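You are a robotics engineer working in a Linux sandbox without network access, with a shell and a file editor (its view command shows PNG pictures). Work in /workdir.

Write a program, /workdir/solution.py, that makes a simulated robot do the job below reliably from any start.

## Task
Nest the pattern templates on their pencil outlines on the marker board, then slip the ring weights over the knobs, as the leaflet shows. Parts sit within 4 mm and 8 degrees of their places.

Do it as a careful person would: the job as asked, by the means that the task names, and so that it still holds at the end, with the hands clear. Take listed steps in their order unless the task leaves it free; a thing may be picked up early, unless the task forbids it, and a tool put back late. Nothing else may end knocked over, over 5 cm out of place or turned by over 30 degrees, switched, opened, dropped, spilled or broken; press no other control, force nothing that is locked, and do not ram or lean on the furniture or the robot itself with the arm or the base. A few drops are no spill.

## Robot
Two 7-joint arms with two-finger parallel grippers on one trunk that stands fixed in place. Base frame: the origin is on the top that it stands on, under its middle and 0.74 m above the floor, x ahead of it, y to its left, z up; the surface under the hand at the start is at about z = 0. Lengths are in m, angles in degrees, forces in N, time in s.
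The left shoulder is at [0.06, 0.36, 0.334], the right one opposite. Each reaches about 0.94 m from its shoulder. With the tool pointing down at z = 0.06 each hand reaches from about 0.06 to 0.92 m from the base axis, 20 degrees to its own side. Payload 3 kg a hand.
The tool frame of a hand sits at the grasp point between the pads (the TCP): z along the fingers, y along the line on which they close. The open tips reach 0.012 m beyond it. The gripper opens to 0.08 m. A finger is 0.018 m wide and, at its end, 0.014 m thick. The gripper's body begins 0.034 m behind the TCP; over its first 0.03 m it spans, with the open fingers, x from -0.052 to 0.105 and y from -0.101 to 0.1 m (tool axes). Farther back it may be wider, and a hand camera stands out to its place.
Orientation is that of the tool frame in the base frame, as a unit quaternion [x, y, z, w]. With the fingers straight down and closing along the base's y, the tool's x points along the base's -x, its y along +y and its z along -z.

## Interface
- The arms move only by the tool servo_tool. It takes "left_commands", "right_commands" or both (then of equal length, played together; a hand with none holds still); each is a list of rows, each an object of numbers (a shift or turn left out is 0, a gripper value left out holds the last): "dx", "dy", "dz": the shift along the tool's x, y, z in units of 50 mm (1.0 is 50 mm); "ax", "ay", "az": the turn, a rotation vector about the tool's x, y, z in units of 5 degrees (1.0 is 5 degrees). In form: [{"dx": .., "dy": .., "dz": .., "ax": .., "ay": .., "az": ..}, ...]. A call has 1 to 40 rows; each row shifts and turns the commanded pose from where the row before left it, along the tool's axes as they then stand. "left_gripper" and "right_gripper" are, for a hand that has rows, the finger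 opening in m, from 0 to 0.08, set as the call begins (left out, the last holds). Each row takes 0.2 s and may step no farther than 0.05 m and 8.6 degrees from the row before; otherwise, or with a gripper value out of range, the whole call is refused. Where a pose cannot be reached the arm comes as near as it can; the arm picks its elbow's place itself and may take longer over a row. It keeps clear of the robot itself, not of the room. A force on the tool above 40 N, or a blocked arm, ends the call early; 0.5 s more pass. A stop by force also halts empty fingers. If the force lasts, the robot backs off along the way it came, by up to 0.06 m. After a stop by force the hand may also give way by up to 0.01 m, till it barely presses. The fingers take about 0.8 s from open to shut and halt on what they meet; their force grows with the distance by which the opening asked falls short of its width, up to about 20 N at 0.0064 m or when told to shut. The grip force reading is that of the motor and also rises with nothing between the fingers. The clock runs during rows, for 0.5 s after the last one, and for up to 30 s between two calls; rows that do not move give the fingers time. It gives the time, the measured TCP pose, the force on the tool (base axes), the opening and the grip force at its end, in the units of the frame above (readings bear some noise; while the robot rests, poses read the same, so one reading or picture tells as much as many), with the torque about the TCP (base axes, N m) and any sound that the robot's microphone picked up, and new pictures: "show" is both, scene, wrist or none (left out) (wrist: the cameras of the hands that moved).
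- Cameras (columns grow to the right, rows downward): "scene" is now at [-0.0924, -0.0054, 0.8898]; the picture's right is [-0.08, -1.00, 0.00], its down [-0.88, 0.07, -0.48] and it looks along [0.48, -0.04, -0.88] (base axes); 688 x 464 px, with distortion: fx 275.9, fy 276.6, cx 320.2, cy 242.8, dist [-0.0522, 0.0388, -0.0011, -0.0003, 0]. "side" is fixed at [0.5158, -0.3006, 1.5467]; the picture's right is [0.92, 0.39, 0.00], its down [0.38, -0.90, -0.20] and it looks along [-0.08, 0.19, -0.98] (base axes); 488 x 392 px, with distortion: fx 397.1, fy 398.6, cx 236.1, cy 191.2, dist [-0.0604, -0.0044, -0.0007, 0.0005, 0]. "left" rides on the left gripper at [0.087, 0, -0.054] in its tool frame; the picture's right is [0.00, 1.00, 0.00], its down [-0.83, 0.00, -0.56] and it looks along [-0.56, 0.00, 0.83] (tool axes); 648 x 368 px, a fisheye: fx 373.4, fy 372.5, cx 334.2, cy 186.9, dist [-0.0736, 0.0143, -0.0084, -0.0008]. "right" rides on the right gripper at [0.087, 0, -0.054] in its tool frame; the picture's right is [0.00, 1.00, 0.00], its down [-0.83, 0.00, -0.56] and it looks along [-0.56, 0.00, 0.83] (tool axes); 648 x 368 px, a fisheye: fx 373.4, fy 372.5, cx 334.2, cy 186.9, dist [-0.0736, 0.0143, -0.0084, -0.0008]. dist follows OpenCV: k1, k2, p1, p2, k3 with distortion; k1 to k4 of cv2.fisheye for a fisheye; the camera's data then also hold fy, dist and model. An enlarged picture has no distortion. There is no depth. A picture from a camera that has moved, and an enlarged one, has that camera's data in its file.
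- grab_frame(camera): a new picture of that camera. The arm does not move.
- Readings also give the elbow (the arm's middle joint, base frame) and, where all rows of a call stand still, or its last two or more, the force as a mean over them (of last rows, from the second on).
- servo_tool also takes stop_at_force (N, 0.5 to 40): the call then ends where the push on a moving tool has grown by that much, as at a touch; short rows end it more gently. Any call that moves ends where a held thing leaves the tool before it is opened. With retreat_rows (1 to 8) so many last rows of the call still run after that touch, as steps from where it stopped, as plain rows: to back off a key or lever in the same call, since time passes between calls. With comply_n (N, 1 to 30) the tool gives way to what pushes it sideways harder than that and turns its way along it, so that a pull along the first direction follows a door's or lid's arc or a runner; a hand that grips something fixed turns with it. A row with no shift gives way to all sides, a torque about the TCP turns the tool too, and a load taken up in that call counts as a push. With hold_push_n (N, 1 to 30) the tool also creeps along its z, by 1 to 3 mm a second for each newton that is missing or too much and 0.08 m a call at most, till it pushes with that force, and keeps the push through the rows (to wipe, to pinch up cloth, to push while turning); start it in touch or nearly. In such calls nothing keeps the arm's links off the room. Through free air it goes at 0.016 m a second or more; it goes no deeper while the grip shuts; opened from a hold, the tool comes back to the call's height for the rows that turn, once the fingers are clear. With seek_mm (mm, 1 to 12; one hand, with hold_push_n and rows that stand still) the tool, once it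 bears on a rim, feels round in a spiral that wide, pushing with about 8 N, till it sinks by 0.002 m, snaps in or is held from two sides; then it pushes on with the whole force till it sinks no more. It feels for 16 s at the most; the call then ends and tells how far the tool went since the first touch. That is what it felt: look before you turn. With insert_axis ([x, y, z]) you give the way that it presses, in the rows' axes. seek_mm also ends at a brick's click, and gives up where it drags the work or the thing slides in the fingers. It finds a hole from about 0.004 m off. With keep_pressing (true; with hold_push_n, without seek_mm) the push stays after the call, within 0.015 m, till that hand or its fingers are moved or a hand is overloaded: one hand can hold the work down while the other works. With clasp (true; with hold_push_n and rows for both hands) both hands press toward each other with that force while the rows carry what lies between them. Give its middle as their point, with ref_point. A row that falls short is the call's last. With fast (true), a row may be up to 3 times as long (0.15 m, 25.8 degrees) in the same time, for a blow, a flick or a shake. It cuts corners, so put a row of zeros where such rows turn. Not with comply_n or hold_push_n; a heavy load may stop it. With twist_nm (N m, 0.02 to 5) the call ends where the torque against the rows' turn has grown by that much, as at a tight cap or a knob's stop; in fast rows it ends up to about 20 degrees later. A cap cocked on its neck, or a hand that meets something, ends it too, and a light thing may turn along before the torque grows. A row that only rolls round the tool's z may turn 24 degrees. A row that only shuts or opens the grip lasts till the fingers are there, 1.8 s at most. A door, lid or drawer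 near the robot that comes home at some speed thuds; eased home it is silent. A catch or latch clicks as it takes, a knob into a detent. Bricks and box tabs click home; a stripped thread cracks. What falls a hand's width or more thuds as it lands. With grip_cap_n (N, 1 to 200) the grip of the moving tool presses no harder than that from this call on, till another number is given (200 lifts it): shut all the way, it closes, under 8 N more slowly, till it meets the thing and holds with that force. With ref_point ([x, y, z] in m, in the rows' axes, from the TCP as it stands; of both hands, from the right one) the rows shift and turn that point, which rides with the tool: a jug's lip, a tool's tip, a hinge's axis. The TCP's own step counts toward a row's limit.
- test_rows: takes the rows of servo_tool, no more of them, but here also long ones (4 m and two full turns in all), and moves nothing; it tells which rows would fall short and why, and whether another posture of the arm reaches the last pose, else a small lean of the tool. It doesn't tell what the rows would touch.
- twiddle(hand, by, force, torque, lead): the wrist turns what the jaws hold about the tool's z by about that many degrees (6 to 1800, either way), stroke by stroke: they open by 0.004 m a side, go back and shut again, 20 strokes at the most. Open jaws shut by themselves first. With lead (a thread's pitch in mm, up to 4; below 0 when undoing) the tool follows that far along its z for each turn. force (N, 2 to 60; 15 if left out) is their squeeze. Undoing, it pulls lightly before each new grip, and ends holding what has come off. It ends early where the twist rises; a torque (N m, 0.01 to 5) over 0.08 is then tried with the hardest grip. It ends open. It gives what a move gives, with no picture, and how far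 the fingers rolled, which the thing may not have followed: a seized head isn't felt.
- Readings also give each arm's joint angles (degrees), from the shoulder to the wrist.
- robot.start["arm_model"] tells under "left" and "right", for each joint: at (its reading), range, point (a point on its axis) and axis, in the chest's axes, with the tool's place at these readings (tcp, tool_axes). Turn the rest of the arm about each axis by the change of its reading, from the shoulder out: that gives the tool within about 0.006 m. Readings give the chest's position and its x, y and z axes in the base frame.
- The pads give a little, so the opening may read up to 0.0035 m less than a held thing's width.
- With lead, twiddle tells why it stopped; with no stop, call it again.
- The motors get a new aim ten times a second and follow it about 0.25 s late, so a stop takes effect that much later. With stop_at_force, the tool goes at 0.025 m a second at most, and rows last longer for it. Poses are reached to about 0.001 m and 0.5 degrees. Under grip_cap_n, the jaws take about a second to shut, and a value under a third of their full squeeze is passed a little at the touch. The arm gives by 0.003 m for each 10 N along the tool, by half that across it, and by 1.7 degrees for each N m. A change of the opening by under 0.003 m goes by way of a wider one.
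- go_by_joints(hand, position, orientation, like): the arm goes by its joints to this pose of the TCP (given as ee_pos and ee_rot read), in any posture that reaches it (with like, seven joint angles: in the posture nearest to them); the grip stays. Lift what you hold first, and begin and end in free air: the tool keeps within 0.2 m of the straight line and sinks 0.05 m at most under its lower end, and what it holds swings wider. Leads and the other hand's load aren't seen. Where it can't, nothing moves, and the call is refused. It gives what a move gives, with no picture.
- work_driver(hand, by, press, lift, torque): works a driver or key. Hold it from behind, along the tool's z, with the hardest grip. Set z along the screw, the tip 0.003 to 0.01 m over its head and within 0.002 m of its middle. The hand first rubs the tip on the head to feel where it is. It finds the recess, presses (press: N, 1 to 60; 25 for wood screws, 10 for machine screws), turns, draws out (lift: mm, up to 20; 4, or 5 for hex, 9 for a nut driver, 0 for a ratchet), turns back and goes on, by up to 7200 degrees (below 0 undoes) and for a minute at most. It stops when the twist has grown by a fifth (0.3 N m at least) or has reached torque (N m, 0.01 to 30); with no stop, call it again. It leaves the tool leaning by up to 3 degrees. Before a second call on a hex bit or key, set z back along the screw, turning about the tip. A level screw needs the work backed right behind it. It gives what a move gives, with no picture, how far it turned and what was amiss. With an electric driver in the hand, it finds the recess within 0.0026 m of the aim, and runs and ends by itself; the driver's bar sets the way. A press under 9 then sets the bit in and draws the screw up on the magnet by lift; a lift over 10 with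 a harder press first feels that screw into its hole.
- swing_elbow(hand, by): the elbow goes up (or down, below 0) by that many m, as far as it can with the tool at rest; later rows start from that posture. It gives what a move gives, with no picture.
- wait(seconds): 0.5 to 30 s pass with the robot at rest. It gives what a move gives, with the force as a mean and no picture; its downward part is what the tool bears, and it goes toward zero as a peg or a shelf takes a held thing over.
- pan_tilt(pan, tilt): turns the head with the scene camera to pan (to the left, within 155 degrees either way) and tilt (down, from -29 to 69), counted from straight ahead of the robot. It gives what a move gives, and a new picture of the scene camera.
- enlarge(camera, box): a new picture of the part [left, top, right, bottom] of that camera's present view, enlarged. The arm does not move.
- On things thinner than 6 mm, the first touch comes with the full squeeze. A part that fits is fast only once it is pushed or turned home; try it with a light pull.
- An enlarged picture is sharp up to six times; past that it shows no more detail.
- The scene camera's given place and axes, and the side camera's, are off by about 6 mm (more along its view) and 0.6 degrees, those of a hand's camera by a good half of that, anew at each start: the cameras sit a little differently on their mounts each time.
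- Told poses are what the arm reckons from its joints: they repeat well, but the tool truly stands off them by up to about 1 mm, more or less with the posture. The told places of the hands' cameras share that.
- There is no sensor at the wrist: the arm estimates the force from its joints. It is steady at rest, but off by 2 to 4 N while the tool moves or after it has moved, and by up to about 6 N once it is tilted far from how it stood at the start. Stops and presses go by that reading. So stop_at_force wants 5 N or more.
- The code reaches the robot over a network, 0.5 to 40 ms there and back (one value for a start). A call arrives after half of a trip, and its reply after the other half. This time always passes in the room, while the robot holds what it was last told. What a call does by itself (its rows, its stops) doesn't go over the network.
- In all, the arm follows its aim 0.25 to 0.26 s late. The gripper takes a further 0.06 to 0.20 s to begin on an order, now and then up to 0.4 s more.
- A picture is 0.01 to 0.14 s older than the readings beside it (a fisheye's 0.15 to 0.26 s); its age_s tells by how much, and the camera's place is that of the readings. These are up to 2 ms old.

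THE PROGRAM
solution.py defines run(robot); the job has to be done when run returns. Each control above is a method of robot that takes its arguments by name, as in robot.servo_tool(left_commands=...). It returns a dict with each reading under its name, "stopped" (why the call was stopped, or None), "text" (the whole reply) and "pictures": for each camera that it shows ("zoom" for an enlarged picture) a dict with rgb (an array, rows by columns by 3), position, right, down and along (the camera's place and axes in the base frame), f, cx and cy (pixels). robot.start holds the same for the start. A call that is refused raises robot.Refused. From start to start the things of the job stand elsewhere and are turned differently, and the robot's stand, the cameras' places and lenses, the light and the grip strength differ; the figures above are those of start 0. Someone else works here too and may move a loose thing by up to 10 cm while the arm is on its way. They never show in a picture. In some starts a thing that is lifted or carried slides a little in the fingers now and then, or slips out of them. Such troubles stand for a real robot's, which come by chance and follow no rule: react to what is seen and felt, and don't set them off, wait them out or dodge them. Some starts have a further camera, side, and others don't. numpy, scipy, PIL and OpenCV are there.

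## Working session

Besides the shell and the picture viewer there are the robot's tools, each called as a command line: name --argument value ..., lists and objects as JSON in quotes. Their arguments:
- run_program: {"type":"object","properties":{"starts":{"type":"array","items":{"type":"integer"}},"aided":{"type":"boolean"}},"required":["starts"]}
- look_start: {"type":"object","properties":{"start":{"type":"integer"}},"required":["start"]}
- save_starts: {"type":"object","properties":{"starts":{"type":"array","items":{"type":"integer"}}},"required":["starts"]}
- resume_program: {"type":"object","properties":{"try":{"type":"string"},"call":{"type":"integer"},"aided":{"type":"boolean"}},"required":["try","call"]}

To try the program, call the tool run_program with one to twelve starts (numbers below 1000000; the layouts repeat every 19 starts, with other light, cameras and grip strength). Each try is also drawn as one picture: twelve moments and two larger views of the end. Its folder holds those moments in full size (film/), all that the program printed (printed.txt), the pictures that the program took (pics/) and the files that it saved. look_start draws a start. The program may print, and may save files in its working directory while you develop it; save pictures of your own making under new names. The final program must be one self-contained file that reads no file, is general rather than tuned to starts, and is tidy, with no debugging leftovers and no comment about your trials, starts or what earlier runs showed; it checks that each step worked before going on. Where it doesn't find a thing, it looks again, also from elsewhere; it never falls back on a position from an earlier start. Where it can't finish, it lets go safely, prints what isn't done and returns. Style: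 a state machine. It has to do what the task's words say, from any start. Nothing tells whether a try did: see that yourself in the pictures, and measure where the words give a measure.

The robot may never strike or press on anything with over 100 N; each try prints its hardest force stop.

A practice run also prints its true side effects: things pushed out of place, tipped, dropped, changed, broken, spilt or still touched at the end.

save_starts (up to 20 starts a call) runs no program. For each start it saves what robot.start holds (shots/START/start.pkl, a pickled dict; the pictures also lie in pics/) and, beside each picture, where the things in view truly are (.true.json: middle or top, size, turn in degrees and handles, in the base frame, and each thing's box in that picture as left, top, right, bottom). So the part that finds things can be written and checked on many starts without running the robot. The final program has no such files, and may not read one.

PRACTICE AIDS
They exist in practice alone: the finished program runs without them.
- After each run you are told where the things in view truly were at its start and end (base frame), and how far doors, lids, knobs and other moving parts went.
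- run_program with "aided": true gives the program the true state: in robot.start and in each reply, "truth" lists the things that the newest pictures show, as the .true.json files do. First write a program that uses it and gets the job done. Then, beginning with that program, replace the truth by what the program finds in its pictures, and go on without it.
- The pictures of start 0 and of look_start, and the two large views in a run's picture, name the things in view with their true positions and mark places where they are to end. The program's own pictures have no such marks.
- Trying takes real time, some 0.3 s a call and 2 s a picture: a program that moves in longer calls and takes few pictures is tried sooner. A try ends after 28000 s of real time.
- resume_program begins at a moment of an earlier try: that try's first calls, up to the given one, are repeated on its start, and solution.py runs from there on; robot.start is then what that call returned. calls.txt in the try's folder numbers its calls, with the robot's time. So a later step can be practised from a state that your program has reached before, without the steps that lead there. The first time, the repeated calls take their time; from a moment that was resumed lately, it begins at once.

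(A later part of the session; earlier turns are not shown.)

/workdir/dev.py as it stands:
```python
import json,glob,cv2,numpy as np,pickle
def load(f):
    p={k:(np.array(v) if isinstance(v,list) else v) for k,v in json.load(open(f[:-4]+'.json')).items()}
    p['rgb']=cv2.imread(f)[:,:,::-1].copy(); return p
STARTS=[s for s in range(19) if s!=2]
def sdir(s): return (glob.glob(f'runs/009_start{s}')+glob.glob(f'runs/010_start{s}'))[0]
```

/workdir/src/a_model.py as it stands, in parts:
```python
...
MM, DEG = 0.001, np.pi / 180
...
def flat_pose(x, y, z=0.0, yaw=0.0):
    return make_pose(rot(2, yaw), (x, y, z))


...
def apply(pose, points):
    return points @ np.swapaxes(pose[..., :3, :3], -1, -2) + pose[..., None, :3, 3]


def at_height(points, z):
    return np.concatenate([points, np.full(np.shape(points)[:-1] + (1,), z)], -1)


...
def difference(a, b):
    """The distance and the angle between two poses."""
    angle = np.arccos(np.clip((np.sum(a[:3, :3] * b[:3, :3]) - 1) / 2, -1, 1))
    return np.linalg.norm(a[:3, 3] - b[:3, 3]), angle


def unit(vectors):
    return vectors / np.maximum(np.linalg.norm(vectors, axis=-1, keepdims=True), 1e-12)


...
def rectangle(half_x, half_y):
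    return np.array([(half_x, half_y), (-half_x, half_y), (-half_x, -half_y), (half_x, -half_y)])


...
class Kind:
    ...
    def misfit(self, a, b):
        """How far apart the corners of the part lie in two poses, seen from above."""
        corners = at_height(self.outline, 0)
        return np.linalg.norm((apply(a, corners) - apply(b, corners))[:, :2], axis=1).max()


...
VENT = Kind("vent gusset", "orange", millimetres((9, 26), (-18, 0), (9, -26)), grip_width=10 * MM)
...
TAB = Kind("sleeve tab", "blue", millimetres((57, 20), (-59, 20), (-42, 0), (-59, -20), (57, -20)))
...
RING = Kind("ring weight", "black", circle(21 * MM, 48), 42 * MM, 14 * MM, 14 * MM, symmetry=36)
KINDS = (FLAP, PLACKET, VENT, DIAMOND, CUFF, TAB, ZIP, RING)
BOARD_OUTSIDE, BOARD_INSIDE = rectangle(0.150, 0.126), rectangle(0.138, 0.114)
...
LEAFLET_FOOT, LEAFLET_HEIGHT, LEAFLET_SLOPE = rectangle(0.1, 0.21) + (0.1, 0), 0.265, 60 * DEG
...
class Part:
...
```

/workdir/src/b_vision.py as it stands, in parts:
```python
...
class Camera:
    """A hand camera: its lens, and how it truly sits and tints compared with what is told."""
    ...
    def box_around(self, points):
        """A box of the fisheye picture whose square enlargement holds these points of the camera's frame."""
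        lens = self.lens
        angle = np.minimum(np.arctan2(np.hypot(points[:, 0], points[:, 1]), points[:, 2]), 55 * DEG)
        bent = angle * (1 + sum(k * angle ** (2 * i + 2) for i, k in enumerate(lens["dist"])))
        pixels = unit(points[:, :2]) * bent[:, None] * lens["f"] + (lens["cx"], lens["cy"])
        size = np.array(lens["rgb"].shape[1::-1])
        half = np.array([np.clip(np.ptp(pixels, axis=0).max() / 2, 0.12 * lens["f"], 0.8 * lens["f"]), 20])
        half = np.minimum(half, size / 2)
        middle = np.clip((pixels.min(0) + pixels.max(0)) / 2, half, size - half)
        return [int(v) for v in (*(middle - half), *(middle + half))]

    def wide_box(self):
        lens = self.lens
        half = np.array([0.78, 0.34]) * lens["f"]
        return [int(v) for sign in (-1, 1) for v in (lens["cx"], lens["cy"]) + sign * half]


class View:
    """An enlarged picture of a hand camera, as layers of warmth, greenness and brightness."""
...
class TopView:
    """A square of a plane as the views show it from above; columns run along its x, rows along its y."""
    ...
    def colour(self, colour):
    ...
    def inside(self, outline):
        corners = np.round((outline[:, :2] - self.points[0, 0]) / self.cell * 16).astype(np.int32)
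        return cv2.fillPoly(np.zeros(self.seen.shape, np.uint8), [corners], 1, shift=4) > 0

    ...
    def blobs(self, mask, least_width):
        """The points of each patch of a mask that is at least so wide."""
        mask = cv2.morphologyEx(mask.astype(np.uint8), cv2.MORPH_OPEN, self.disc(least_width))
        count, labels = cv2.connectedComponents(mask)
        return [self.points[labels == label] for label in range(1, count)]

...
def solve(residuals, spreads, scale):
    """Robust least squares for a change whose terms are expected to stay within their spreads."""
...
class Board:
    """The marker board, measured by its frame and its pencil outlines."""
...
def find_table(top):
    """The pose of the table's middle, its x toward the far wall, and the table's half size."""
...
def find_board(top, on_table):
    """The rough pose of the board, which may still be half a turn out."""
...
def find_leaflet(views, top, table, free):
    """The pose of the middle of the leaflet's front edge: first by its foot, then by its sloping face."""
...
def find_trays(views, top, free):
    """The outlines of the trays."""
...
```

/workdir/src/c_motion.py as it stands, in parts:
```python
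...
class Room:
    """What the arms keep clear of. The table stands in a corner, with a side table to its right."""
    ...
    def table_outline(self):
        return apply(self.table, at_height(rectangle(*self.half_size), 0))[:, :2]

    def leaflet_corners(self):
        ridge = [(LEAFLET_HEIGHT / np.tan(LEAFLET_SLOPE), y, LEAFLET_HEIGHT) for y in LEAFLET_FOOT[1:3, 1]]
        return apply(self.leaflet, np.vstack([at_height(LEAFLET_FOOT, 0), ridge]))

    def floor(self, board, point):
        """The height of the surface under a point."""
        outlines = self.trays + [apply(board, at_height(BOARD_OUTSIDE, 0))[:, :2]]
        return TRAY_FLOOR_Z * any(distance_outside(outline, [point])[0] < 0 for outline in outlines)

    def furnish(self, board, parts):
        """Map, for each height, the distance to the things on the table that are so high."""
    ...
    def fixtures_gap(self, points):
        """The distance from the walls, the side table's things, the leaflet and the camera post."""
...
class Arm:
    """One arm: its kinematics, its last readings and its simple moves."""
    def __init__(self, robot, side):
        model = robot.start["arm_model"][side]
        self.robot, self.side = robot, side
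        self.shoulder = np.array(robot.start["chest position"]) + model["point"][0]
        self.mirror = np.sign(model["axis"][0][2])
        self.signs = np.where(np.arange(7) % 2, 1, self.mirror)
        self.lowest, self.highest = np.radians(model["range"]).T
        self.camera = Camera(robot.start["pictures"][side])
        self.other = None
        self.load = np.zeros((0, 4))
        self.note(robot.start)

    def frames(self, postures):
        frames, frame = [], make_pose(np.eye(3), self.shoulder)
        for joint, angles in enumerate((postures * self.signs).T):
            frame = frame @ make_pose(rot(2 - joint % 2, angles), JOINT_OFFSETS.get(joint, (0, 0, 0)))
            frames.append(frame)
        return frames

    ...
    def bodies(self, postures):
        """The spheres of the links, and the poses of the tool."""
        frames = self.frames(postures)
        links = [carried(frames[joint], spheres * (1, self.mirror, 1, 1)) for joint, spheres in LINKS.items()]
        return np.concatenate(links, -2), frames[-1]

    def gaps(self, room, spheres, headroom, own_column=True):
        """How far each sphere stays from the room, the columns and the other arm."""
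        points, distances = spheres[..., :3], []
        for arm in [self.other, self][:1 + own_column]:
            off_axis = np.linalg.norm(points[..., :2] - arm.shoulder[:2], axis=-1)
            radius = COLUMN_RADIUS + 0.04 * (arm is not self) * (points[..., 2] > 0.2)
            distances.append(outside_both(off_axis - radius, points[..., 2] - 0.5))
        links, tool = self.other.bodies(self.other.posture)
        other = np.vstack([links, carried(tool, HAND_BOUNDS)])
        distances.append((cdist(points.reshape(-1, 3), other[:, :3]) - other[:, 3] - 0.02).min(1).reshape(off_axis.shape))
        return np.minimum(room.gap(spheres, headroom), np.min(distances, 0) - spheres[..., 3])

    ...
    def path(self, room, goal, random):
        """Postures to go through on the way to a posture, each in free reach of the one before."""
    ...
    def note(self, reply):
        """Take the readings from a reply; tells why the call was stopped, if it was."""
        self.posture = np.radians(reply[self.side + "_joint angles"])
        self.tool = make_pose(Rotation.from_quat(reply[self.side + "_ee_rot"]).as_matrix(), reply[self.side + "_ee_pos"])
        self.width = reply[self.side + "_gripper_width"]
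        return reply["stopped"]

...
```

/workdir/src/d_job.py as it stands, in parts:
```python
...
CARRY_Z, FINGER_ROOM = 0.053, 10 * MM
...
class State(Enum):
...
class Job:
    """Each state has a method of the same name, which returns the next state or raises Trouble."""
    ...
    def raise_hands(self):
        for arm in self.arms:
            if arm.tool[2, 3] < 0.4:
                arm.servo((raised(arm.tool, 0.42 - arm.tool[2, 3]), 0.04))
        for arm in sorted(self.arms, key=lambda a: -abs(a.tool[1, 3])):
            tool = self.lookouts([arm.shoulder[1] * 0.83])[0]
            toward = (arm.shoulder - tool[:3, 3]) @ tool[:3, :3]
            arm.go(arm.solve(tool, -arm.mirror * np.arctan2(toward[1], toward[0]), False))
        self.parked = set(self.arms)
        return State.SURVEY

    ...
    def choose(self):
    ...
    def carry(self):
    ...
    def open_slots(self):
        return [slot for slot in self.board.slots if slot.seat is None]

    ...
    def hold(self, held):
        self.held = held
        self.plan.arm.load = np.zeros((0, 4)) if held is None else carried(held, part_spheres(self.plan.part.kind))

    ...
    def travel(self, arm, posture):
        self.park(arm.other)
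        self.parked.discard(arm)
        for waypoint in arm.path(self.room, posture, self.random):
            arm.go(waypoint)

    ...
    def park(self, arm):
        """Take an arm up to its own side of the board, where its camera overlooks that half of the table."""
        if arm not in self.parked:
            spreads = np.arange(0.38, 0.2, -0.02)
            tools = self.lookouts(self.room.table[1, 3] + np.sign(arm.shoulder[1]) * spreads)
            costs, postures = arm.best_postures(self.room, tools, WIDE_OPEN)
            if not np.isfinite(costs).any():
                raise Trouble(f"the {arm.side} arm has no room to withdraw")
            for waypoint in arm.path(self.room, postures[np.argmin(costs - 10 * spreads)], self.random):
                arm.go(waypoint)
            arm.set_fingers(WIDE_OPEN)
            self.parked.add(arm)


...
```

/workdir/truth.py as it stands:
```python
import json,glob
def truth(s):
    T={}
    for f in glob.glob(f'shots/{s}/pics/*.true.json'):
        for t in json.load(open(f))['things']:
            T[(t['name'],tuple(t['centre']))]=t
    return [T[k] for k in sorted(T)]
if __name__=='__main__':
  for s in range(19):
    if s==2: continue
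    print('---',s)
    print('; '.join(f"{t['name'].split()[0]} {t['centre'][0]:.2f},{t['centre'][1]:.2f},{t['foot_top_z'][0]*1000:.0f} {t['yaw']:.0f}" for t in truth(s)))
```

```bash
cd /workdir && python3 - <<'E'
p='/workdir/src/b_vision.py'; s=open(p).read()
a=s.index("        lens = self.lens\n        angle = np.minimum"); b=s.index("    def wide_box")
s=s[:a]+'''        lens = self.lens
        slopes = np.clip(points[:, :2] / np.maximum(points[:, 2:], 0.01), -1, (1, 0.65))
        middle = np.clip((slopes.min(0) + slopes.max(0)) / 2, (-1, -0.38), (1, 0.38))
        half = max(np.abs(slopes - middle).max(), 0.12)
        middle[0] = np.clip(middle[0], half - 1, 1 - half)
        ends = middle + [(-half, 0), (half, 0)]
        angle = np.arctan(np.linalg.norm(ends, axis=1, keepdims=True))
        bent = angle * (1 + sum(k * angle ** (2 * i + 2) for i, k in enumerate(lens["dist"])))
        columns, rows = (unit(ends) * bent * lens["f"] + (lens["cx"], lens["cy"])).T
        box = (columns[0], rows.mean() - 12, columns[1], rows.mean() + 12)
        return np.clip(box, 0, lens["rgb"].shape[1::-1] * 2).astype(int).tolist()

'''+s[b:]
open(p,'w').write(s)
E
cat > src/z_dev.py <<'E'
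# ---- DEV HOOKS
import pickle as _pickle, time as _time, traceback as _tb, builtins as _bi, sys as _sys
np.set_printoptions(precision=2, suppress=True, linewidth=200)
_D = dict(n=0, t0=_time.time(), rec=[], cases=[], t=0, log=None, save=True)
def _log(*a):
    _bi.print(f"[{_D['n']:3d} {_D['t']:5.0f}s r{_time.time()-_D['t0']:4.0f} c{_time.process_time():4.0f}]", *a, file=_D['log'], flush=True)
def print(*a):
    _log('PRINT', *a); _bi.print(*a)
def _p6(T):
    return f"{T[:3,3]*1000} {np.degrees(Rotation.from_matrix(T[:3,:3]).as_euler('ZYX'))[::-1]}"
def _rel(a, b): return _p6(np.linalg.solve(a, b))
class _Spy:
    def __init__(s, robot): s.r = robot; s.start = robot.start; s.Refused = robot.Refused
    def __getattr__(s, name):
        def f(**k):
            try: r = getattr(s.r, name)(**k)
            except s.Refused as e:
                _D['rec'].append((name, k, str(e))); _log('REFUSED', name, e, k if name != 'servo_tool' else ''); raise
            _D['n'] += 1; _D['t'] = r.get('t', _D['t'])
            _D['rec'].append((name, k, {a: ({c: {x: y for x, y in p.items() if x != 'rgb'} for c, p in b.items()} if a == 'pictures' else b) for a, b in r.items()}))
            ex = [l for l in r['text'].split('\n') if not l.startswith(('left_', 'right_', 'chest', 't:', 'head', 'left joints', 'right joints', 'truth'))]
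            if name != 'enlarge' and (ex or r['stopped']): _log('   ', name, r['stopped'], ex)
            if name == 'go_by_joints':
                h = k['hand']; _log('    go', h, np.array(k['position']) * 1000, np.round(k['like']), 'dq', np.abs(np.array(r[h + '_joint angles']) - k['like']).max().round(1))
            return r
        return f
_vi = View.__init__
def _vinit(s, picture, camera, w):
    _vi(s, picture, camera, w); s.n, s.w, s.cal = _D['n'], w, camera.calibrated
View.__init__ = _vinit
def _case(v, what, *a):
    _D['cases'].append(dict(what=what, n=v.n, w=v.w, cal=v.cal, mount=v.camera.mount, stretch=v.camera.stretch, tint=v.camera.tint, state=_D.get('state'), args=a))
def _ps(parts): return [(p.kind.name, p.pose) for p in parts]
_tp = track_part
def track_part(view, part, spreads, reaches, others=()):
    pose, sup = _tp(view, part, spreads, reaches, others)
    _case(view, 'part', _ps([part])[0], spreads, reaches, _ps(others), pose, sup)
    _log(f'    track v{view.n} {part.kind.name} sup {sup:.2f} d', _rel(part.pose, pose), 'at', _p6(pose))
    return pose, sup
_bt = Board.track
def _btrack(s, view, pose, reaches, others=()):
    p, sup = _bt(s, view, pose, reaches, others)
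    _case(view, 'board', pose, reaches, _ps(others), [x.seat for x in s.slots], p, sup)
    _log(f'    board v{view.n} sup {sup:.2f} d', _rel(pose, p))
    return p, sup
Board.track = _btrack
_bc = Board.calibrate
def _bcal(s, views, poses):
    p, e = _bc(s, views, poses); _log('    CAL', _p6(p), f'err {e*1000:.2f} mount', _p6(views[0].camera.mount), (views[0].camera.stretch - 1) * 100); return p, e
Board.calibrate = _bcal
_rg = recognise
def recognise(view, kinds, middle, radius, others=()):
    sc, p = _rg(view, kinds, middle, radius, others)
    _case(view, 'rec', [k.name for k in kinds], middle, radius, _ps(others))
    _log(f'    recognise v{view.n}', kinds[0].colour, middle * 1000, f'{sc:.2f}', p and (p.kind.name, _p6(p.pose))); return sc, p
_sl = Job.sight_load
def _sload(s):
    r = _sl(s); _log('    LOAD vs goal', _rel(r[0], r[1]), f'misfit {s.plan.part.kind.misfit(r[0], r[1])*1000:.2f} w {s.plan.arm.width*1000:.1f}'); return r
Job.sight_load = _sload
_cs = Job.check_seat
def _cseat(s, view, board, slot, tol):
    ok = _cs(s, view, board, slot, tol)
    _log('    SEAT', slot.kind.name, ok and (_rel(slot.pose, slot.seat) + f' misfit {slot.kind.misfit(slot.pose, slot.seat)*1000:.2f}')); return ok
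Job.check_seat = _cseat
_ca = Arm.check_arrival
def _carr(s, stopped, goal):
    if difference(s.tool, goal)[0] > 0.0007 or difference(s.tool, goal)[1] > 0.4 * DEG: _log('    arrival', _rel(goal, s.tool))
    _ca(s, stopped, goal)
Arm.check_arrival = _carr
def _wrap(st):
    f = getattr(Job, st.name.lower())
    def g(s):
        _D['state'] = st.name; _log(st.name); r = f(s)
        if st is State.CHOOSE and r is State.APPROACH:
            p = s.plan; _log(f'  PLAN {p.part.kind.name} {p.arm.side} cost {p.cost:.2f} lean {np.degrees(np.arcsin(p.grip[2,0])):.0f}', 'from', p.part.pose[:3, 3] * 1000, 'to', p.goal[:2, 3] * 1000, 'slot' if p.slot else 'SPARE', np.degrees(p.posture).round())
        if st is State.SURVEY: _log('  board', _p6(s.board.pose), 'leaflet', _p6(s.room.leaflet), 'table', s.room.table_outline()[0] * 1000, len(s.room.trays))
        if st is State.FIND_PARTS: _log('  LOOSE', len(s.loose), sorted(p.kind.name[:4] for p in s.loose))
        return r
    setattr(Job, st.name.lower(), g)
for _s in State:
    if _s is not State.DONE: _wrap(_s)
def run(robot):
    _D['log'] = open('log.txt', 'w') if _D['save'] else _sys.stdout
    try: Job(_Spy(robot)).run()
    except Exception: print(_tb.format_exc())
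    if _D['save']:
        st = dict(robot.start); st['pictures'] = {k: v for k, v in st['pictures'].items() if k in ('left', 'right')}
        _pickle.dump((st, _D['rec'], _D['cases']), open('rec.pkl', 'wb'))
E
cat > build.sh <<'E'
#!/bin/bash
cd /workdir
files="src/a_model.py src/b_vision.py src/c_motion.py src/d_job.py"
python3 - $files <<'P' > core.py
import sys
print("\n\n".join(open(f).read() for f in sys.argv[1:]),end="")
P
if [ "$1" = dev ]; then (cat core.py; echo; echo; cat src/z_dev.py $2) > solution.py; else cp core.py solution.py; fi
python3 -c "import solution" && wc -l solution.py
E
chmod +x build.sh; ./build.sh dev
cat > tplan.py <<'E'
# offline planning test on true layouts
import sys,time,os
from core import *
from dev import *
from truth import truth
np.set_printoptions(precision=3,suppress=True,linewidth=170)
class Fake:
    class Refused(Exception): pass
def room_of(s,d):
    f=f'/tmp/room{s}.pkl'
    if not os.path.exists(f):
        cams={k:Camera(d['pictures'][k]) for k in('left','right')}
        V=[View(load(f'{sdir(s)}/pics/00{i}_zoom.png'),cams[k],.08) for i,k in((3,'left'),(4,'right'))]
        top=TopView(V,(.35,0),.9,.004)
        table,half=find_table(top); on=top.inside(apply(table,at_height(rectangle(*half),0)))
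        b=find_board(top,on); free=on&~top.inside(apply(b,at_height(BOARD_OUTSIDE,0)))
        L=find_leaflet(V,top,table,free); free&=~top.inside(apply(L,at_height(LEAFLET_FOOT,0)))
        R=Room(table,half,L,find_trays(V,top,free))
        t2=TopView(V[1:],(.35,-.3),.5,.0025,flat_pose(0,0,.01),[R.leaflet_corners()])
        rings=[b.mean(0) for b in t2.blobs((t2.colour('black')>.5)&t2.inside(R.table_outline())&(R.fixtures_gap(at_height(t2.points,0))>0.01)&(t2.points[...,1]<table[1,3]),.025)]
        pickle.dump((table,half,L,R.trays,rings),open(f,'wb'))
    *a,rings=pickle.load(open(f,'rb'))
    return Room(*a),rings
def setup(s):
    r=Fake(); r.start=d=pickle.load(open(f'shots/{s}/start.pkl','rb'))
    J=Job(r); J.room,rings=room_of(s,d)
    for t in truth(s):
        P=flat_pose(*t['centre'][:2],t['foot_top_z'][0],t['yaw']*DEG)
        if 'marker' in t['name']: J.board.pose=P; continue
        k=[k for k in KINDS if t['name'].startswith(k.name)][0]
        J.loose.append(Part(k,P@flat_pose({VENT:.0045,TAB:.001}.get(k,0),0)))
    for p in rings:
        if all(np.linalg.norm(x.pose[:2,3]-p)>.04 for x in J.loose) and sum(x.kind is RING for x in J.loose)<5 and np.hypot(*p)>.09: J.loose.append(Part(RING,flat_pose(*p,J.room.floor(J.board.pose,p))))
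    return J
hops=[]
def go(s,q): s.posture=np.array(q); s.tool=s.frames(s.posture)[-1]; hops.append(s.tool[2,3])
Arm.go=go
Arm.set_fingers=lambda s,w: setattr(s,'width',w)
Arm.servo=lambda s,*a,**k: None
if __name__=='__main__':
  for s in map(int,sys.argv[1:]):
    J=setup(s); J.raise_hands(); J.parked=set(); J.furnish()
    for a in J.arms: J.park(a)
    print('=== start',s,[np.degrees(a.posture).round() for a in J.arms],[a.tool[:3,3] for a in J.arms])
    for it in range(25):
        t0=time.time(); hops.clear()
        try:
            st=J.choose()
            if st is State.SEARCH: print('missing',J.open_slots()[0].kind.name); sl=J.open_slots()[0]; sl.seat=sl.pose; continue
            if st is not State.APPROACH: break
            p=J.plan; t1=time.time()
            J.furnish(); p.arm.width=p.part.kind.grip_width+FINGER_ROOM; J.travel(p.arm,p.posture); h1=list(hops); hops.clear()
            p.arm.width=p.part.kind.grip_width; J.hold(np.linalg.inv(p.grip)); J.carry(); J.hold(None)
            if p.cost>3 or not p.slot or max(hops)>.16 or time.time()-t0>8 or len(sys.argv)==2:
                print(f'{p.part.kind.name[:7]:8}{p.arm.side[0]} {p.part.pose[:2,3]} cost {p.cost:.1f} lean {np.degrees(np.arcsin(p.grip[2,0])):.0f}','slot' if p.slot else f'SPARE {p.goal[:2,3]}',np.degrees(p.posture).round().astype(int),np.degrees(p.arm.posture).round().astype(int),len(h1),np.array(hops).round(2),f'{t1-t0:.1f} {time.time()-t1:.1f}')
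            if p.slot: p.slot.seat=p.slot.pose; J.loose.remove(p.part)
            else: p.part.pose=p.goal
        except Trouble as e:
            sl=J.open_slots()[0]; print('TROUBLE',e,[x.pose[:2,3] for x in J.loose if x.kind is sl.kind]); sl.seat=sl.pose
            if J.plan: J.hold(None)
E
python3 tplan.py 0
```

```text
1550 solution.pyTraceback (most recent call last):
  File "/workdir/tplan.py", line 43, in <module>
    for a in J.arms: J.park(a)
                     ~~~~~~^^^
  File "/workdir/core.py", line 1450, in park
    costs, postures = arm.best_postures(self.room, tools, WIDE_OPEN)
                      ~~~~~~~~~~~~~~~~~^^^^^^^^^^^^^^^^^^^^^^^^^^^^^
  File "/workdir/core.py", line 852, in best_postures
    gaps = np.min([self.gap(room, carried(raised(tools, height), hand_spheres(width)), GRIP_GAP).min(1)
                   ^^^^^^^^
AttributeError: 'Arm' object has no attribute 'gap'. Did you mean: 'gaps'?
```

```bash
cd /workdir && sed -i 's/self\.gap(room/self.gaps(room/' src/c_motion.py && wc -l src/[a-d]_*.py && ./build.sh dev && python3 tplan.py 0
```

```text
  204 src/a_model.py
  444 src/b_vision.py
  315 src/c_motion.py
  491 src/d_job.py
 1454 total
1550 solution.py
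=== start 0 [array([-11., -29.,   5., 129.,   0., 101.,  -7.]), array([ -3., -29.,   1., 129.,  -0., 101.,  -2.])] [array([0.38 , 0.392, 0.439]), array([ 0.38 , -0.368,  0.439])]
pocket  l [0.634 0.416] cost 0.6 lean 0 slot [ -6  29   0 121   0  30 -22] [ 38  16   0 144   0  19 -87] 1 [0.09 0.07] 2.0 0.3
pocket  l [0.362 0.422] cost 1.3 lean 22 slot [ -4   5  -9 158  11  39   7] [ 62   8 -11 153 -11  40 -14] 1 [0.07] 1.3 0.1
vent gu l [ 0.279 -0.419] cost 7.6 lean 32 slot [ 46  76  45  56 -15  51 104] [ 36  36   3 104   0  72   3] 2 [0.08 0.08] 0.8 0.6
vent gu r [ 0.174 -0.426] cost 11.0 lean 54 SPARE [ 0.431 -0.423] [-11   6  -6 167 -11  60  -2] [-35   9  14 161 135  45   6] 2 [0.1  0.08] 2.0 0.3
vent gu r [ 0.431 -0.423] cost 1.2 lean 12 slot [-10   9   0 152   0  31   0] [ 57  19  11 140 -43  21 -77] 1 [0.07] 0.8 0.2
diamond r [ 0.271 -0.285] cost 2.9 lean 12 slot [   4   13   -7  157 -142  -20 -157] [  81   22  -22  140   -1   10 -133] 1 [0.07] 0.6 0.2
pocket  r [0.362 0.268] cost 0.9 lean 12 slot [  66   42   -1  100  -13   29 -134] [ 57  23  -8 130 -12  35 -45] 1 [0.07] 0.9 0.2
pocket  r [0.275 0.268] cost 1.3 lean 22 slot [42 46 29 99  2 42 81] [ 56  23   6 128   0  51   6] 1 [0.09 0.07] 0.6 0.2
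zip gua r [ 0.587 -0.449] cost 0.5 lean 12 slot [-11  27   1 121   0  44   3] [ 65  12  -1 148   0  32  -1] 2 [0.09 0.07] 0.7 0.4
cuff    r [ 0.368 -0.272] cost 1.6 lean 12 slot [ 13   3   3 162 -11  26 -13] [ 22  15  23 149  22  14  88] 1 [0.07] 0.7 0.2
sleeve  r [ 0.399 -0.544] cost 2.2 lean 0 slot [-29   9   0 158   0  13  72] [  60    5    0  164    0   10 -165] 1 [0.07] 0.5 0.1
placket r [ 0.457 -0.268] cost 1.1 lean 0 slot [  13   11    0  154    0   15 -157] [ 42  10   0 155   0  15 -23] 1 [0.07] 0.7 0.1
ring we r [0.452 0.371] cost 1.9 lean 22 slot [  71   66  -13   61   -2   36 -142] [ 55  35  -2 108 -13  57 -23] 1 [0.07] 1.2 0.1
ring we l [0.453 0.459] cost 4.6 lean 12 SPARE [0.434 0.429] [-29  13  13 149  12  28  33] [-10  11   0 151   0  30   0] 2 [0.07] 5.2 0.2
ring we l [0.434 0.429] cost 1.1 lean 12 slot [-10  11   0 151   0  30   0] [ 52   7  -4 159 -11  26 -16] 1 [0.07] 1.1 0.2
ring we l [0.464 0.56 ] cost 2.3 lean -12 slot [ 13  20 -35 148  -2  12  76] [ 79  24 -30 138  -1  22  98] 1 [0.08 0.07] 0.6 0.3
ring we l [0.267 0.449] cost 3.7 lean 32 slot [-30   2   7 165   0  45   0] [ 61  17   0 141 -22  52 -15] 1 [0.07] 0.5 0.2
missing ring weight
```

```bash
cd /workdir && python3 - <<'E'
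p='/workdir/src/c_motion.py'; s=open(p).read()
s=s.replace("self.other.bodies(self.other.posture)","self.other.bodies(self.other.parking)").replace("        self.note(robot.start)\n","        self.note(robot.start)\n        self.parking = self.posture\n").replace("the columns and the other arm.","the columns and the parked other arm.")
open(p,'w').write(s)
p='/workdir/src/d_job.py'; s=open(p).read()
s=s.replace("toward[0]), False))\n","toward[0]), False))\n            arm.parking = arm.posture\n").replace("            self.parked.add(arm)","            arm.parking = arm.posture\n            self.parked.add(arm)")
open(p,'w').write(s)
E
./build.sh dev; export OMP_NUM_THREADS=1 OPENBLAS_NUM_THREADS=1; (python3 tplan.py 0 1 3 4 5 6 7 8 9 > /tmp/p1.txt 2>&1 & python3 tplan.py 10 11 12 13 14 15 16 17 18 > /tmp/p2.txt 2>&1; wait); cat /tmp/p1.txt /tmp/p2.txt | sed 's/=== start \([0-9]*\).*/=== \1/; s/  */ /g'
```

```text
1553 solution.py
=== 0
vent gu r [ 0.279 -0.419] cost 3.1 lean 12 slot [ -30 11 -12 161 -130 -18 -158] [ 65 28 -20 129 -1 17 -126] 2 [0.07 0.07] 1.2 0.6
vent gu r [ 0.174 -0.426] cost 8.4 lean 54 slot [-11 6 -6 167 -11 60 -2] [ 63 41 -2 101 22 89 15] 2 [0.09 0.08] 0.9 0.6
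ring we l [0.267 0.449] cost 3.7 lean 32 slot [-30 2 7 165 0 45 0] [ 61 17 0 141 -22 52 -15] 1 [0.07] 0.5 0.2
missing ring weight
=== 1
vent gu r [ 0.137 -0.609] cost 4.0 lean 22 slot [-15 -6 -58 171 -62 31 -23] [ 37 1 -10 164 23 35 15] 2 [0.07] 1.0 0.3
missing ring weight
=== 3
ring we l [0.414 0.471] cost 3.3 lean -12 slot [ 42 15 -52 162 -2 7 84] [ 76 19 -18 150 -1 2 29] 2 [0.07] 0.9 0.3
ring we r [0.111 0.216] cost 3.9 lean 40 slot [ 23 51 54 126 5 17 87] [ 33 17 0 141 10 61 6] 3 [0.08 0.07] 0.6 0.8
missing ring weight
=== 4
TROUBLE no grip for the vent gusset is clear [array([ 0.104, -0.468])]
ring we l [0.585 0.433] cost 1.1 lean 22 slot [ 12 30 -16 120 -13 46 -41] [ 61 42 -1 94 -14 62 -29] 2 [0.16 0.07] 1.3 1.1
missing ring weight
=== 5
vent gu r [ 0.218 -0.305] cost 3.9 lean 40 slot [ 0 -2 28 171 -12 50 -5] [ 61 30 4 117 -11 73 -6] 1 [0.08] 0.7 0.2
pocket l [0.225 0.418] cost 4.5 lean 0 slot [ 32 7 -67 168 -142 -11 -32] [ 47 7 0 162 0 12 85] 2 [0.11 0.07] 0.7 0.3
zip gua l [ 0.106 -0.229] cost 7.6 lean 47 slot [ 21 60 64 131 38 -13 72] [ 50 20 8 138 -61 58 -24] 3 [0.07 0.1 0.09 0.08] 0.6 1.9
ring we l [0.396 0.719] cost 4.1 lean -12 slot [-30 21 -15 145 -1 4 27] [ 41 9 6 156 22 24 -147] 1 [0.08 0.07] 0.5 0.2
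missing ring weight
=== 6
pocket l [0.275 0.368] cost 3.3 lean 12 slot [ 38 -2 -25 171 137 1 36] [ 52 13 -2 146 11 32 17] 1 [0.07] 0.7 0.2
zip gua r [ 0.075 -0.234] cost 8.3 lean 54 slot [ 3 14 63 168 -8 60 15] [-37 63 63 142 -4 14 81] 3 [0.08 0.08] 0.7 0.5
missing ring weight
=== 7
pocket l [0.087 0.54 ] cost 4.2 lean 0 slot [ -33 8 -64 167 -142 -12 -51] [ 46 7 0 162 0 12 -56] 2 [0.06 0.11 0.07] 0.8 0.7
ring we l [0.232 0.4 ] cost 4.0 lean 40 slot [ 18 2 -29 168 0 50 -2] [ -2 11 17 153 22 53 14] 1 [0.07] 0.8 0.2
ring we l [0.361 0.721] cost 3.6 lean -12 slot [-34 19 -14 149 -1 2 24] [ 36 9 9 155 11 27 -158] 1 [0.12 0.07] 0.5 0.3
missing ring weight
=== 8
vent gu r [ 0.208 -0.594] cost 3.0 lean 32 slot [ -2 4 -46 163 -36 41 -20] [ 38 7 -4 155 -11 49 -7] 2 [0.08] 0.8 0.2
missing ring weight
=== 9
pocket l [0.574 0.555] cost 3.3 lean 12 slot [ -16 25 -5 132 -22 16 -118] [ 36 14 -14 157 -148 -22 -169] 1 [0.13 0.07 0.07] 1.6 0.8
pocket l [0.312 0.418] cost 3.0 lean 32 slot [ -6 3 -13 162 23 46 10] [ 44 7 25 157 -46 44 -19] 2 [0.08] 1.4 0.3
pocket l [0.043 0.52 ] cost 4.3 lean 40 slot [-97 -2 1 171 0 51 0] [ 33 8 4 155 -10 56 -4] 2 [0.08 0.08] 1.0 0.3
pocket l [0.225 0.418] cost 4.7 lean 0 slot [-71 7 67 168 142 -11 73] [ 52 5 0 165 0 10 92] 2 [0.09 0.07] 0.8 0.3
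ring we r [0.403 0.381] cost 3.2 lean 22 slot [62 69 -1 49 26 56 98] [ 38 39 34 115 2 32 84] 1 [0.07] 1.2 0.1
ring we l [0.35 0.706] cost 3.0 lean -12 slot [-26 18 -21 152 -1 1 33] [ 46 7 5 159 23 23 -150] 2 [0.07 0.07] 0.5 0.3
missing ring weight
=== 10
cuff r [ 0.174 -0.47 ] cost 4.9 lean 47 slot [-26 4 -16 167 0 57 -1] [ 57 25 1 129 -47 63 -25] 1 [0.08 0.08] 0.6 0.3
ring we l [0.601 0.14 ] cost 3.8 lean -24 slot [ 2 31 18 122 36 24 -104] [ 62 33 -3 114 37 45 -130] 2 [0.08 0.07] 0.5 0.8
missing ring weight
=== 11
pocket l [0.276 0.406] cost 3.2 lean 12 slot [ -31 12 -5 158 -142 -19 -156] [ 60 10 -8 152 -11 29 -25] 2 [0.08 0.07] 1.4 0.4
pocket l [0.327 0.709] cost 4.5 lean -12 slot [-29 15 -21 154 -1 1 28] [ 2 11 35 161 -139 -8 68] 2 [0.08 0.07] 1.1 0.4
pocket l [0.095 0.528] cost 4.9 lean 0 slot [ -25 7 -69 169 -143 -11 -75] [ 43 5 0 165 0 10 -154] 2 [0.09 0.07] 0.9 0.4
zip gua r [ 0.05 -0.115] cost 4.5 lean 0 slot [ 138 17 -59 158 -130 -20 95] [ 62 34 0 113 0 34 -131] 5 [0.1 0.07 0.07] 0.9 1.8
ring we l [0.573 0.487] cost 3.8 lean 32 slot [-18 27 -2 124 50 45 42] [ 65 1 -14 167 -12 44 -5] 3 [0.1 0.07] 0.5 1.6
=== 12
missing vent gusset
sleeve r [ 0.171 -0.419] cost 12.2 lean 54 SPARE [ 0.396 -0.484] [-15 5 -1 168 -11 60 -2] [-127 59 63 166 -2 2 73] 1 [0.17 0.1 0.08] 2.3 3.5
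ring we l [0.281 0.465] cost 3.9 lean -12 slot [ 5 13 -4 160 130 -14 -32] [ 54 25 -5 135 0 8 10] 2 [0.09 0.07] 0.5 0.3
=== 13
vent gu r [ 0.119 -0.468] cost 7.3 lean 54 slot [-38 6 -19 168 0 60 -2] [ 25 20 -2 140 9 74 3] 2 [0.08] 0.7 0.2
ring we l [0.654 0.217] cost 4.0 lean 22 slot [ -1 33 16 123 32 9 111] [ 51 24 2 128 11 49 17] 3 [0.08 0.07 0.07] 0.6 1.4
ring we l [0.317 0.478] cost 5.5 lean -24 slot [ 20 21 -11 156 117 -22 -13] [ 61 34 -3 112 38 45 -129] 2 [0.08 0.07] 0.4 0.3
missing ring weight
=== 14
vent gu r [ 0.17 -0.298] cost 7.6 lean 54 slot [ 7 5 9 168 11 60 2] [ 57 42 4 99 -10 93 -4] 2 [0.08] 1.1 0.2
TROUBLE no grip for the vent gusset is clear [array([ 0.139, -0.449])]
pocket r [0.156 0.221] cost 3.4 lean 32 slot [ 71 33 2 113 -129 -2 -55] [ 55 12 -13 148 -23 48 -19] 4 [0.09 0.08] 0.9 0.9
ring we l [0.371 0.472] cost 4.1 lean -12 slot [ 67 25 -63 164 60 12 38] [ 57 24 -6 138 0 7 12] 3 [0.07] 0.7 0.3
=== 15
vent gu r [ 0.267 -0.376] cost 3.5 lean 0 slot [ 33 10 -50 162 -146 -14 -6] [ 57 18 0 142 0 20 66] 4 [0.09 0.07] 1.1 0.5
vent gu r [ 0.171 -0.455] cost 4.6 lean 47 slot [-34 2 -6 169 0 56 0] [ 23 17 1 142 10 67 5] 2 [0.08] 0.7 0.3
=== 16
diamond l [ 0.156 -0.246] cost 4.2 lean 47 slot [ 22 64 56 102 -7 52 74] [ 54 27 0 124 0 76 0] 2 [0.14 0.08] 0.8 0.8
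=== 17
vent gu l [ 0.276 -0.352] cost 3.0 lean 22 slot [ 27 69 55 89 -67 36 -173] [ 56 12 6 147 -22 41 -18] 2 [0.09 0.07] 1.0 0.5
vent gu r [ 0.1 -0.244] cost 10.4 lean 54 SPARE [ 0.406 -0.503] [ 57 6 11 168 0 60 1] [-34 31 9 121 1 83 6] 3 [0.08 0.08] 2.0 0.4
pocket r [0.225 0.322] cost 3.8 lean 40 slot [ 32 68 51 81 -10 57 79] [ 30 20 15 138 35 53 27] 3 [0.08 0.08] 1.0 0.5
pocket l [0.389 0.464] cost 3.8 lean -12 slot [ 61 15 -67 165 8 12 93] [ 67 28 -1 122 23 33 -115] 2 [0.09 0.07] 0.7 0.4
ring we l [0.592 0.27 ] cost 0.7 lean 0 slot [ 10 26 0 129 0 26 46] [ 73 26 0 128 0 26 73] 2 [0.2 0.07] 1.1 1.9
ring we l [0.618 0.187] cost 5.3 lean 40 slot [ 17 29 1 122 109 21 44] [ 62 34 -5 113 52 57 38] 2 [0.06 0.09 0.07] 0.5 1.4
missing ring weight
=== 18
vent gu l [ 0.09 -0.104] cost 3.3 lean 40 slot [ 33 33 42 129 15 50 45] [ 38 5 11 160 11 54 6] 3 [0.08] 0.8 0.3
pocket r [0.275 0.368] cost 3.3 lean 32 slot [ 38 67 45 74 -11 48 97] [ 44 40 27 104 -10 72 19] 3 [0.08 0.08] 1.1 0.5
sleeve l [ 0.137 -0.233] cost 6.4 lean -24 slot [ 41 38 38 122 3 21 -80] [ 84 12 -12 149 144 5 -145] 1 [0.06 0.07] 0.9 0.4
```

run_program --starts '[0]'

```text
start 0: the program ran to its end; ended at 262 s after 178 calls; force stops 0; side effects: none; picture: runs/011_start0/film.png
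truly, at the start (base frame, m): marker board middle [0.334, 0.011, 0.007], turned 165.0 degrees; pocket flap template middle [0.634, 0.416, 0.015], turned 94.0 degrees; pocket flap template middle [0.275, 0.268, 0.021], turned 90.0 degrees; diamond gusset template middle [0.271, -0.285, 0.021], turned -4.0 degrees; vent gusset template middle [0.177, -0.43, 0.015], turned 125.0 degrees; vent gusset template middle [0.277, -0.423, 0.021], turned 57.0 degrees; pocket flap template middle [0.362, 0.422, 0.021], turned 90.0 degrees; pocket flap template middle [0.362, 0.268, 0.021], turned -90.0 degrees; cuff template middle [0.368, -0.272, 0.021], turned -90.0 degrees; zip guard template middle [0.587, -0.449, 0.015], turned 87.0 degrees; placket template middle [0.457, -0.268, 0.021], turned -90.0 degrees; sleeve tab template middle [0.4, -0.544, 0.015], turned -161.0 degrees; ring weight middle [0.453, 0.459, 0.013], turned -90.0 degrees; ring weight middle [0.267, 0.449, 0.013], turned -86.0 degrees; ring weight middle [0.464, 0.56, 0.007], turned -76.0 degrees; ring weight middle [0.452, 0.371, 0.013], turned 1.0 degrees
truly, at the end (base frame, m): marker board middle [0.334, 0.011, 0.007], turned 165.0 degrees; pocket flap template middle [0.634, 0.416, 0.015], turned 94.0 degrees; pocket flap template middle [0.275, 0.268, 0.021], turned 90.0 degrees; diamond gusset template middle [0.271, -0.285, 0.021], turned -4.0 degrees; vent gusset template middle [0.177, -0.43, 0.015], turned 125.0 degrees; vent gusset template middle [0.277, -0.423, 0.021], turned 57.0 degrees; pocket flap template middle [0.362, 0.422, 0.021], turned 90.0 degrees; pocket flap template middle [0.362, 0.268, 0.021], turned -90.0 degrees; cuff template middle [0.368, -0.272, 0.021],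 turned -90.0 degrees; zip guard template middle [0.587, -0.449, 0.015], turned 87.0 degrees; placket template middle [0.457, -0.268, 0.021], turned -90.0 degrees; sleeve tab template middle [0.4, -0.544, 0.015], turned -161.0 degrees; ring weight middle [0.453, 0.459, 0.013], turned -90.0 degrees; ring weight middle [0.267, 0.449, 0.013], turned -86.0 degrees; ring weight middle [0.464, 0.56, 0.007], turned -76.0 degrees; ring weight middle [0.452, 0.371, 0.013], turned 1.0 degrees
CALIBRATE: the board's outlines are not clear
CALIBRATE: the board's outlines are not clear
CALIBRATE: the board's outlines are not clear
CALIBRATE: the board's outlines are not clear
CALIBRATE: the board's outlines are not clear
CALIBRATE: the board's outlines are not clear
CALIBRATE: the board's outlines are not clear
CALIBRATE: the board's outlines are not clear
CALIBRATE: the board's outlines are not clear
CALIBRATE: the board's outlines are not clear
CALIBRATE: the board's outlines are not clear
Not done: pocket flap (step 2), pocket flap (step 2), vent gusset (step 3), vent gusset (step 3), diamond gusset (step 3), pocket flap (step 4), pocket flap (step 4), zip guard (step 5), cuff (step 5), sleeve tab (step 6), placket (step 6), ring weight (step 7), ring weight (step 7), ring weight (step 7), ring weight (step 7), ring weight (step 7)
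```

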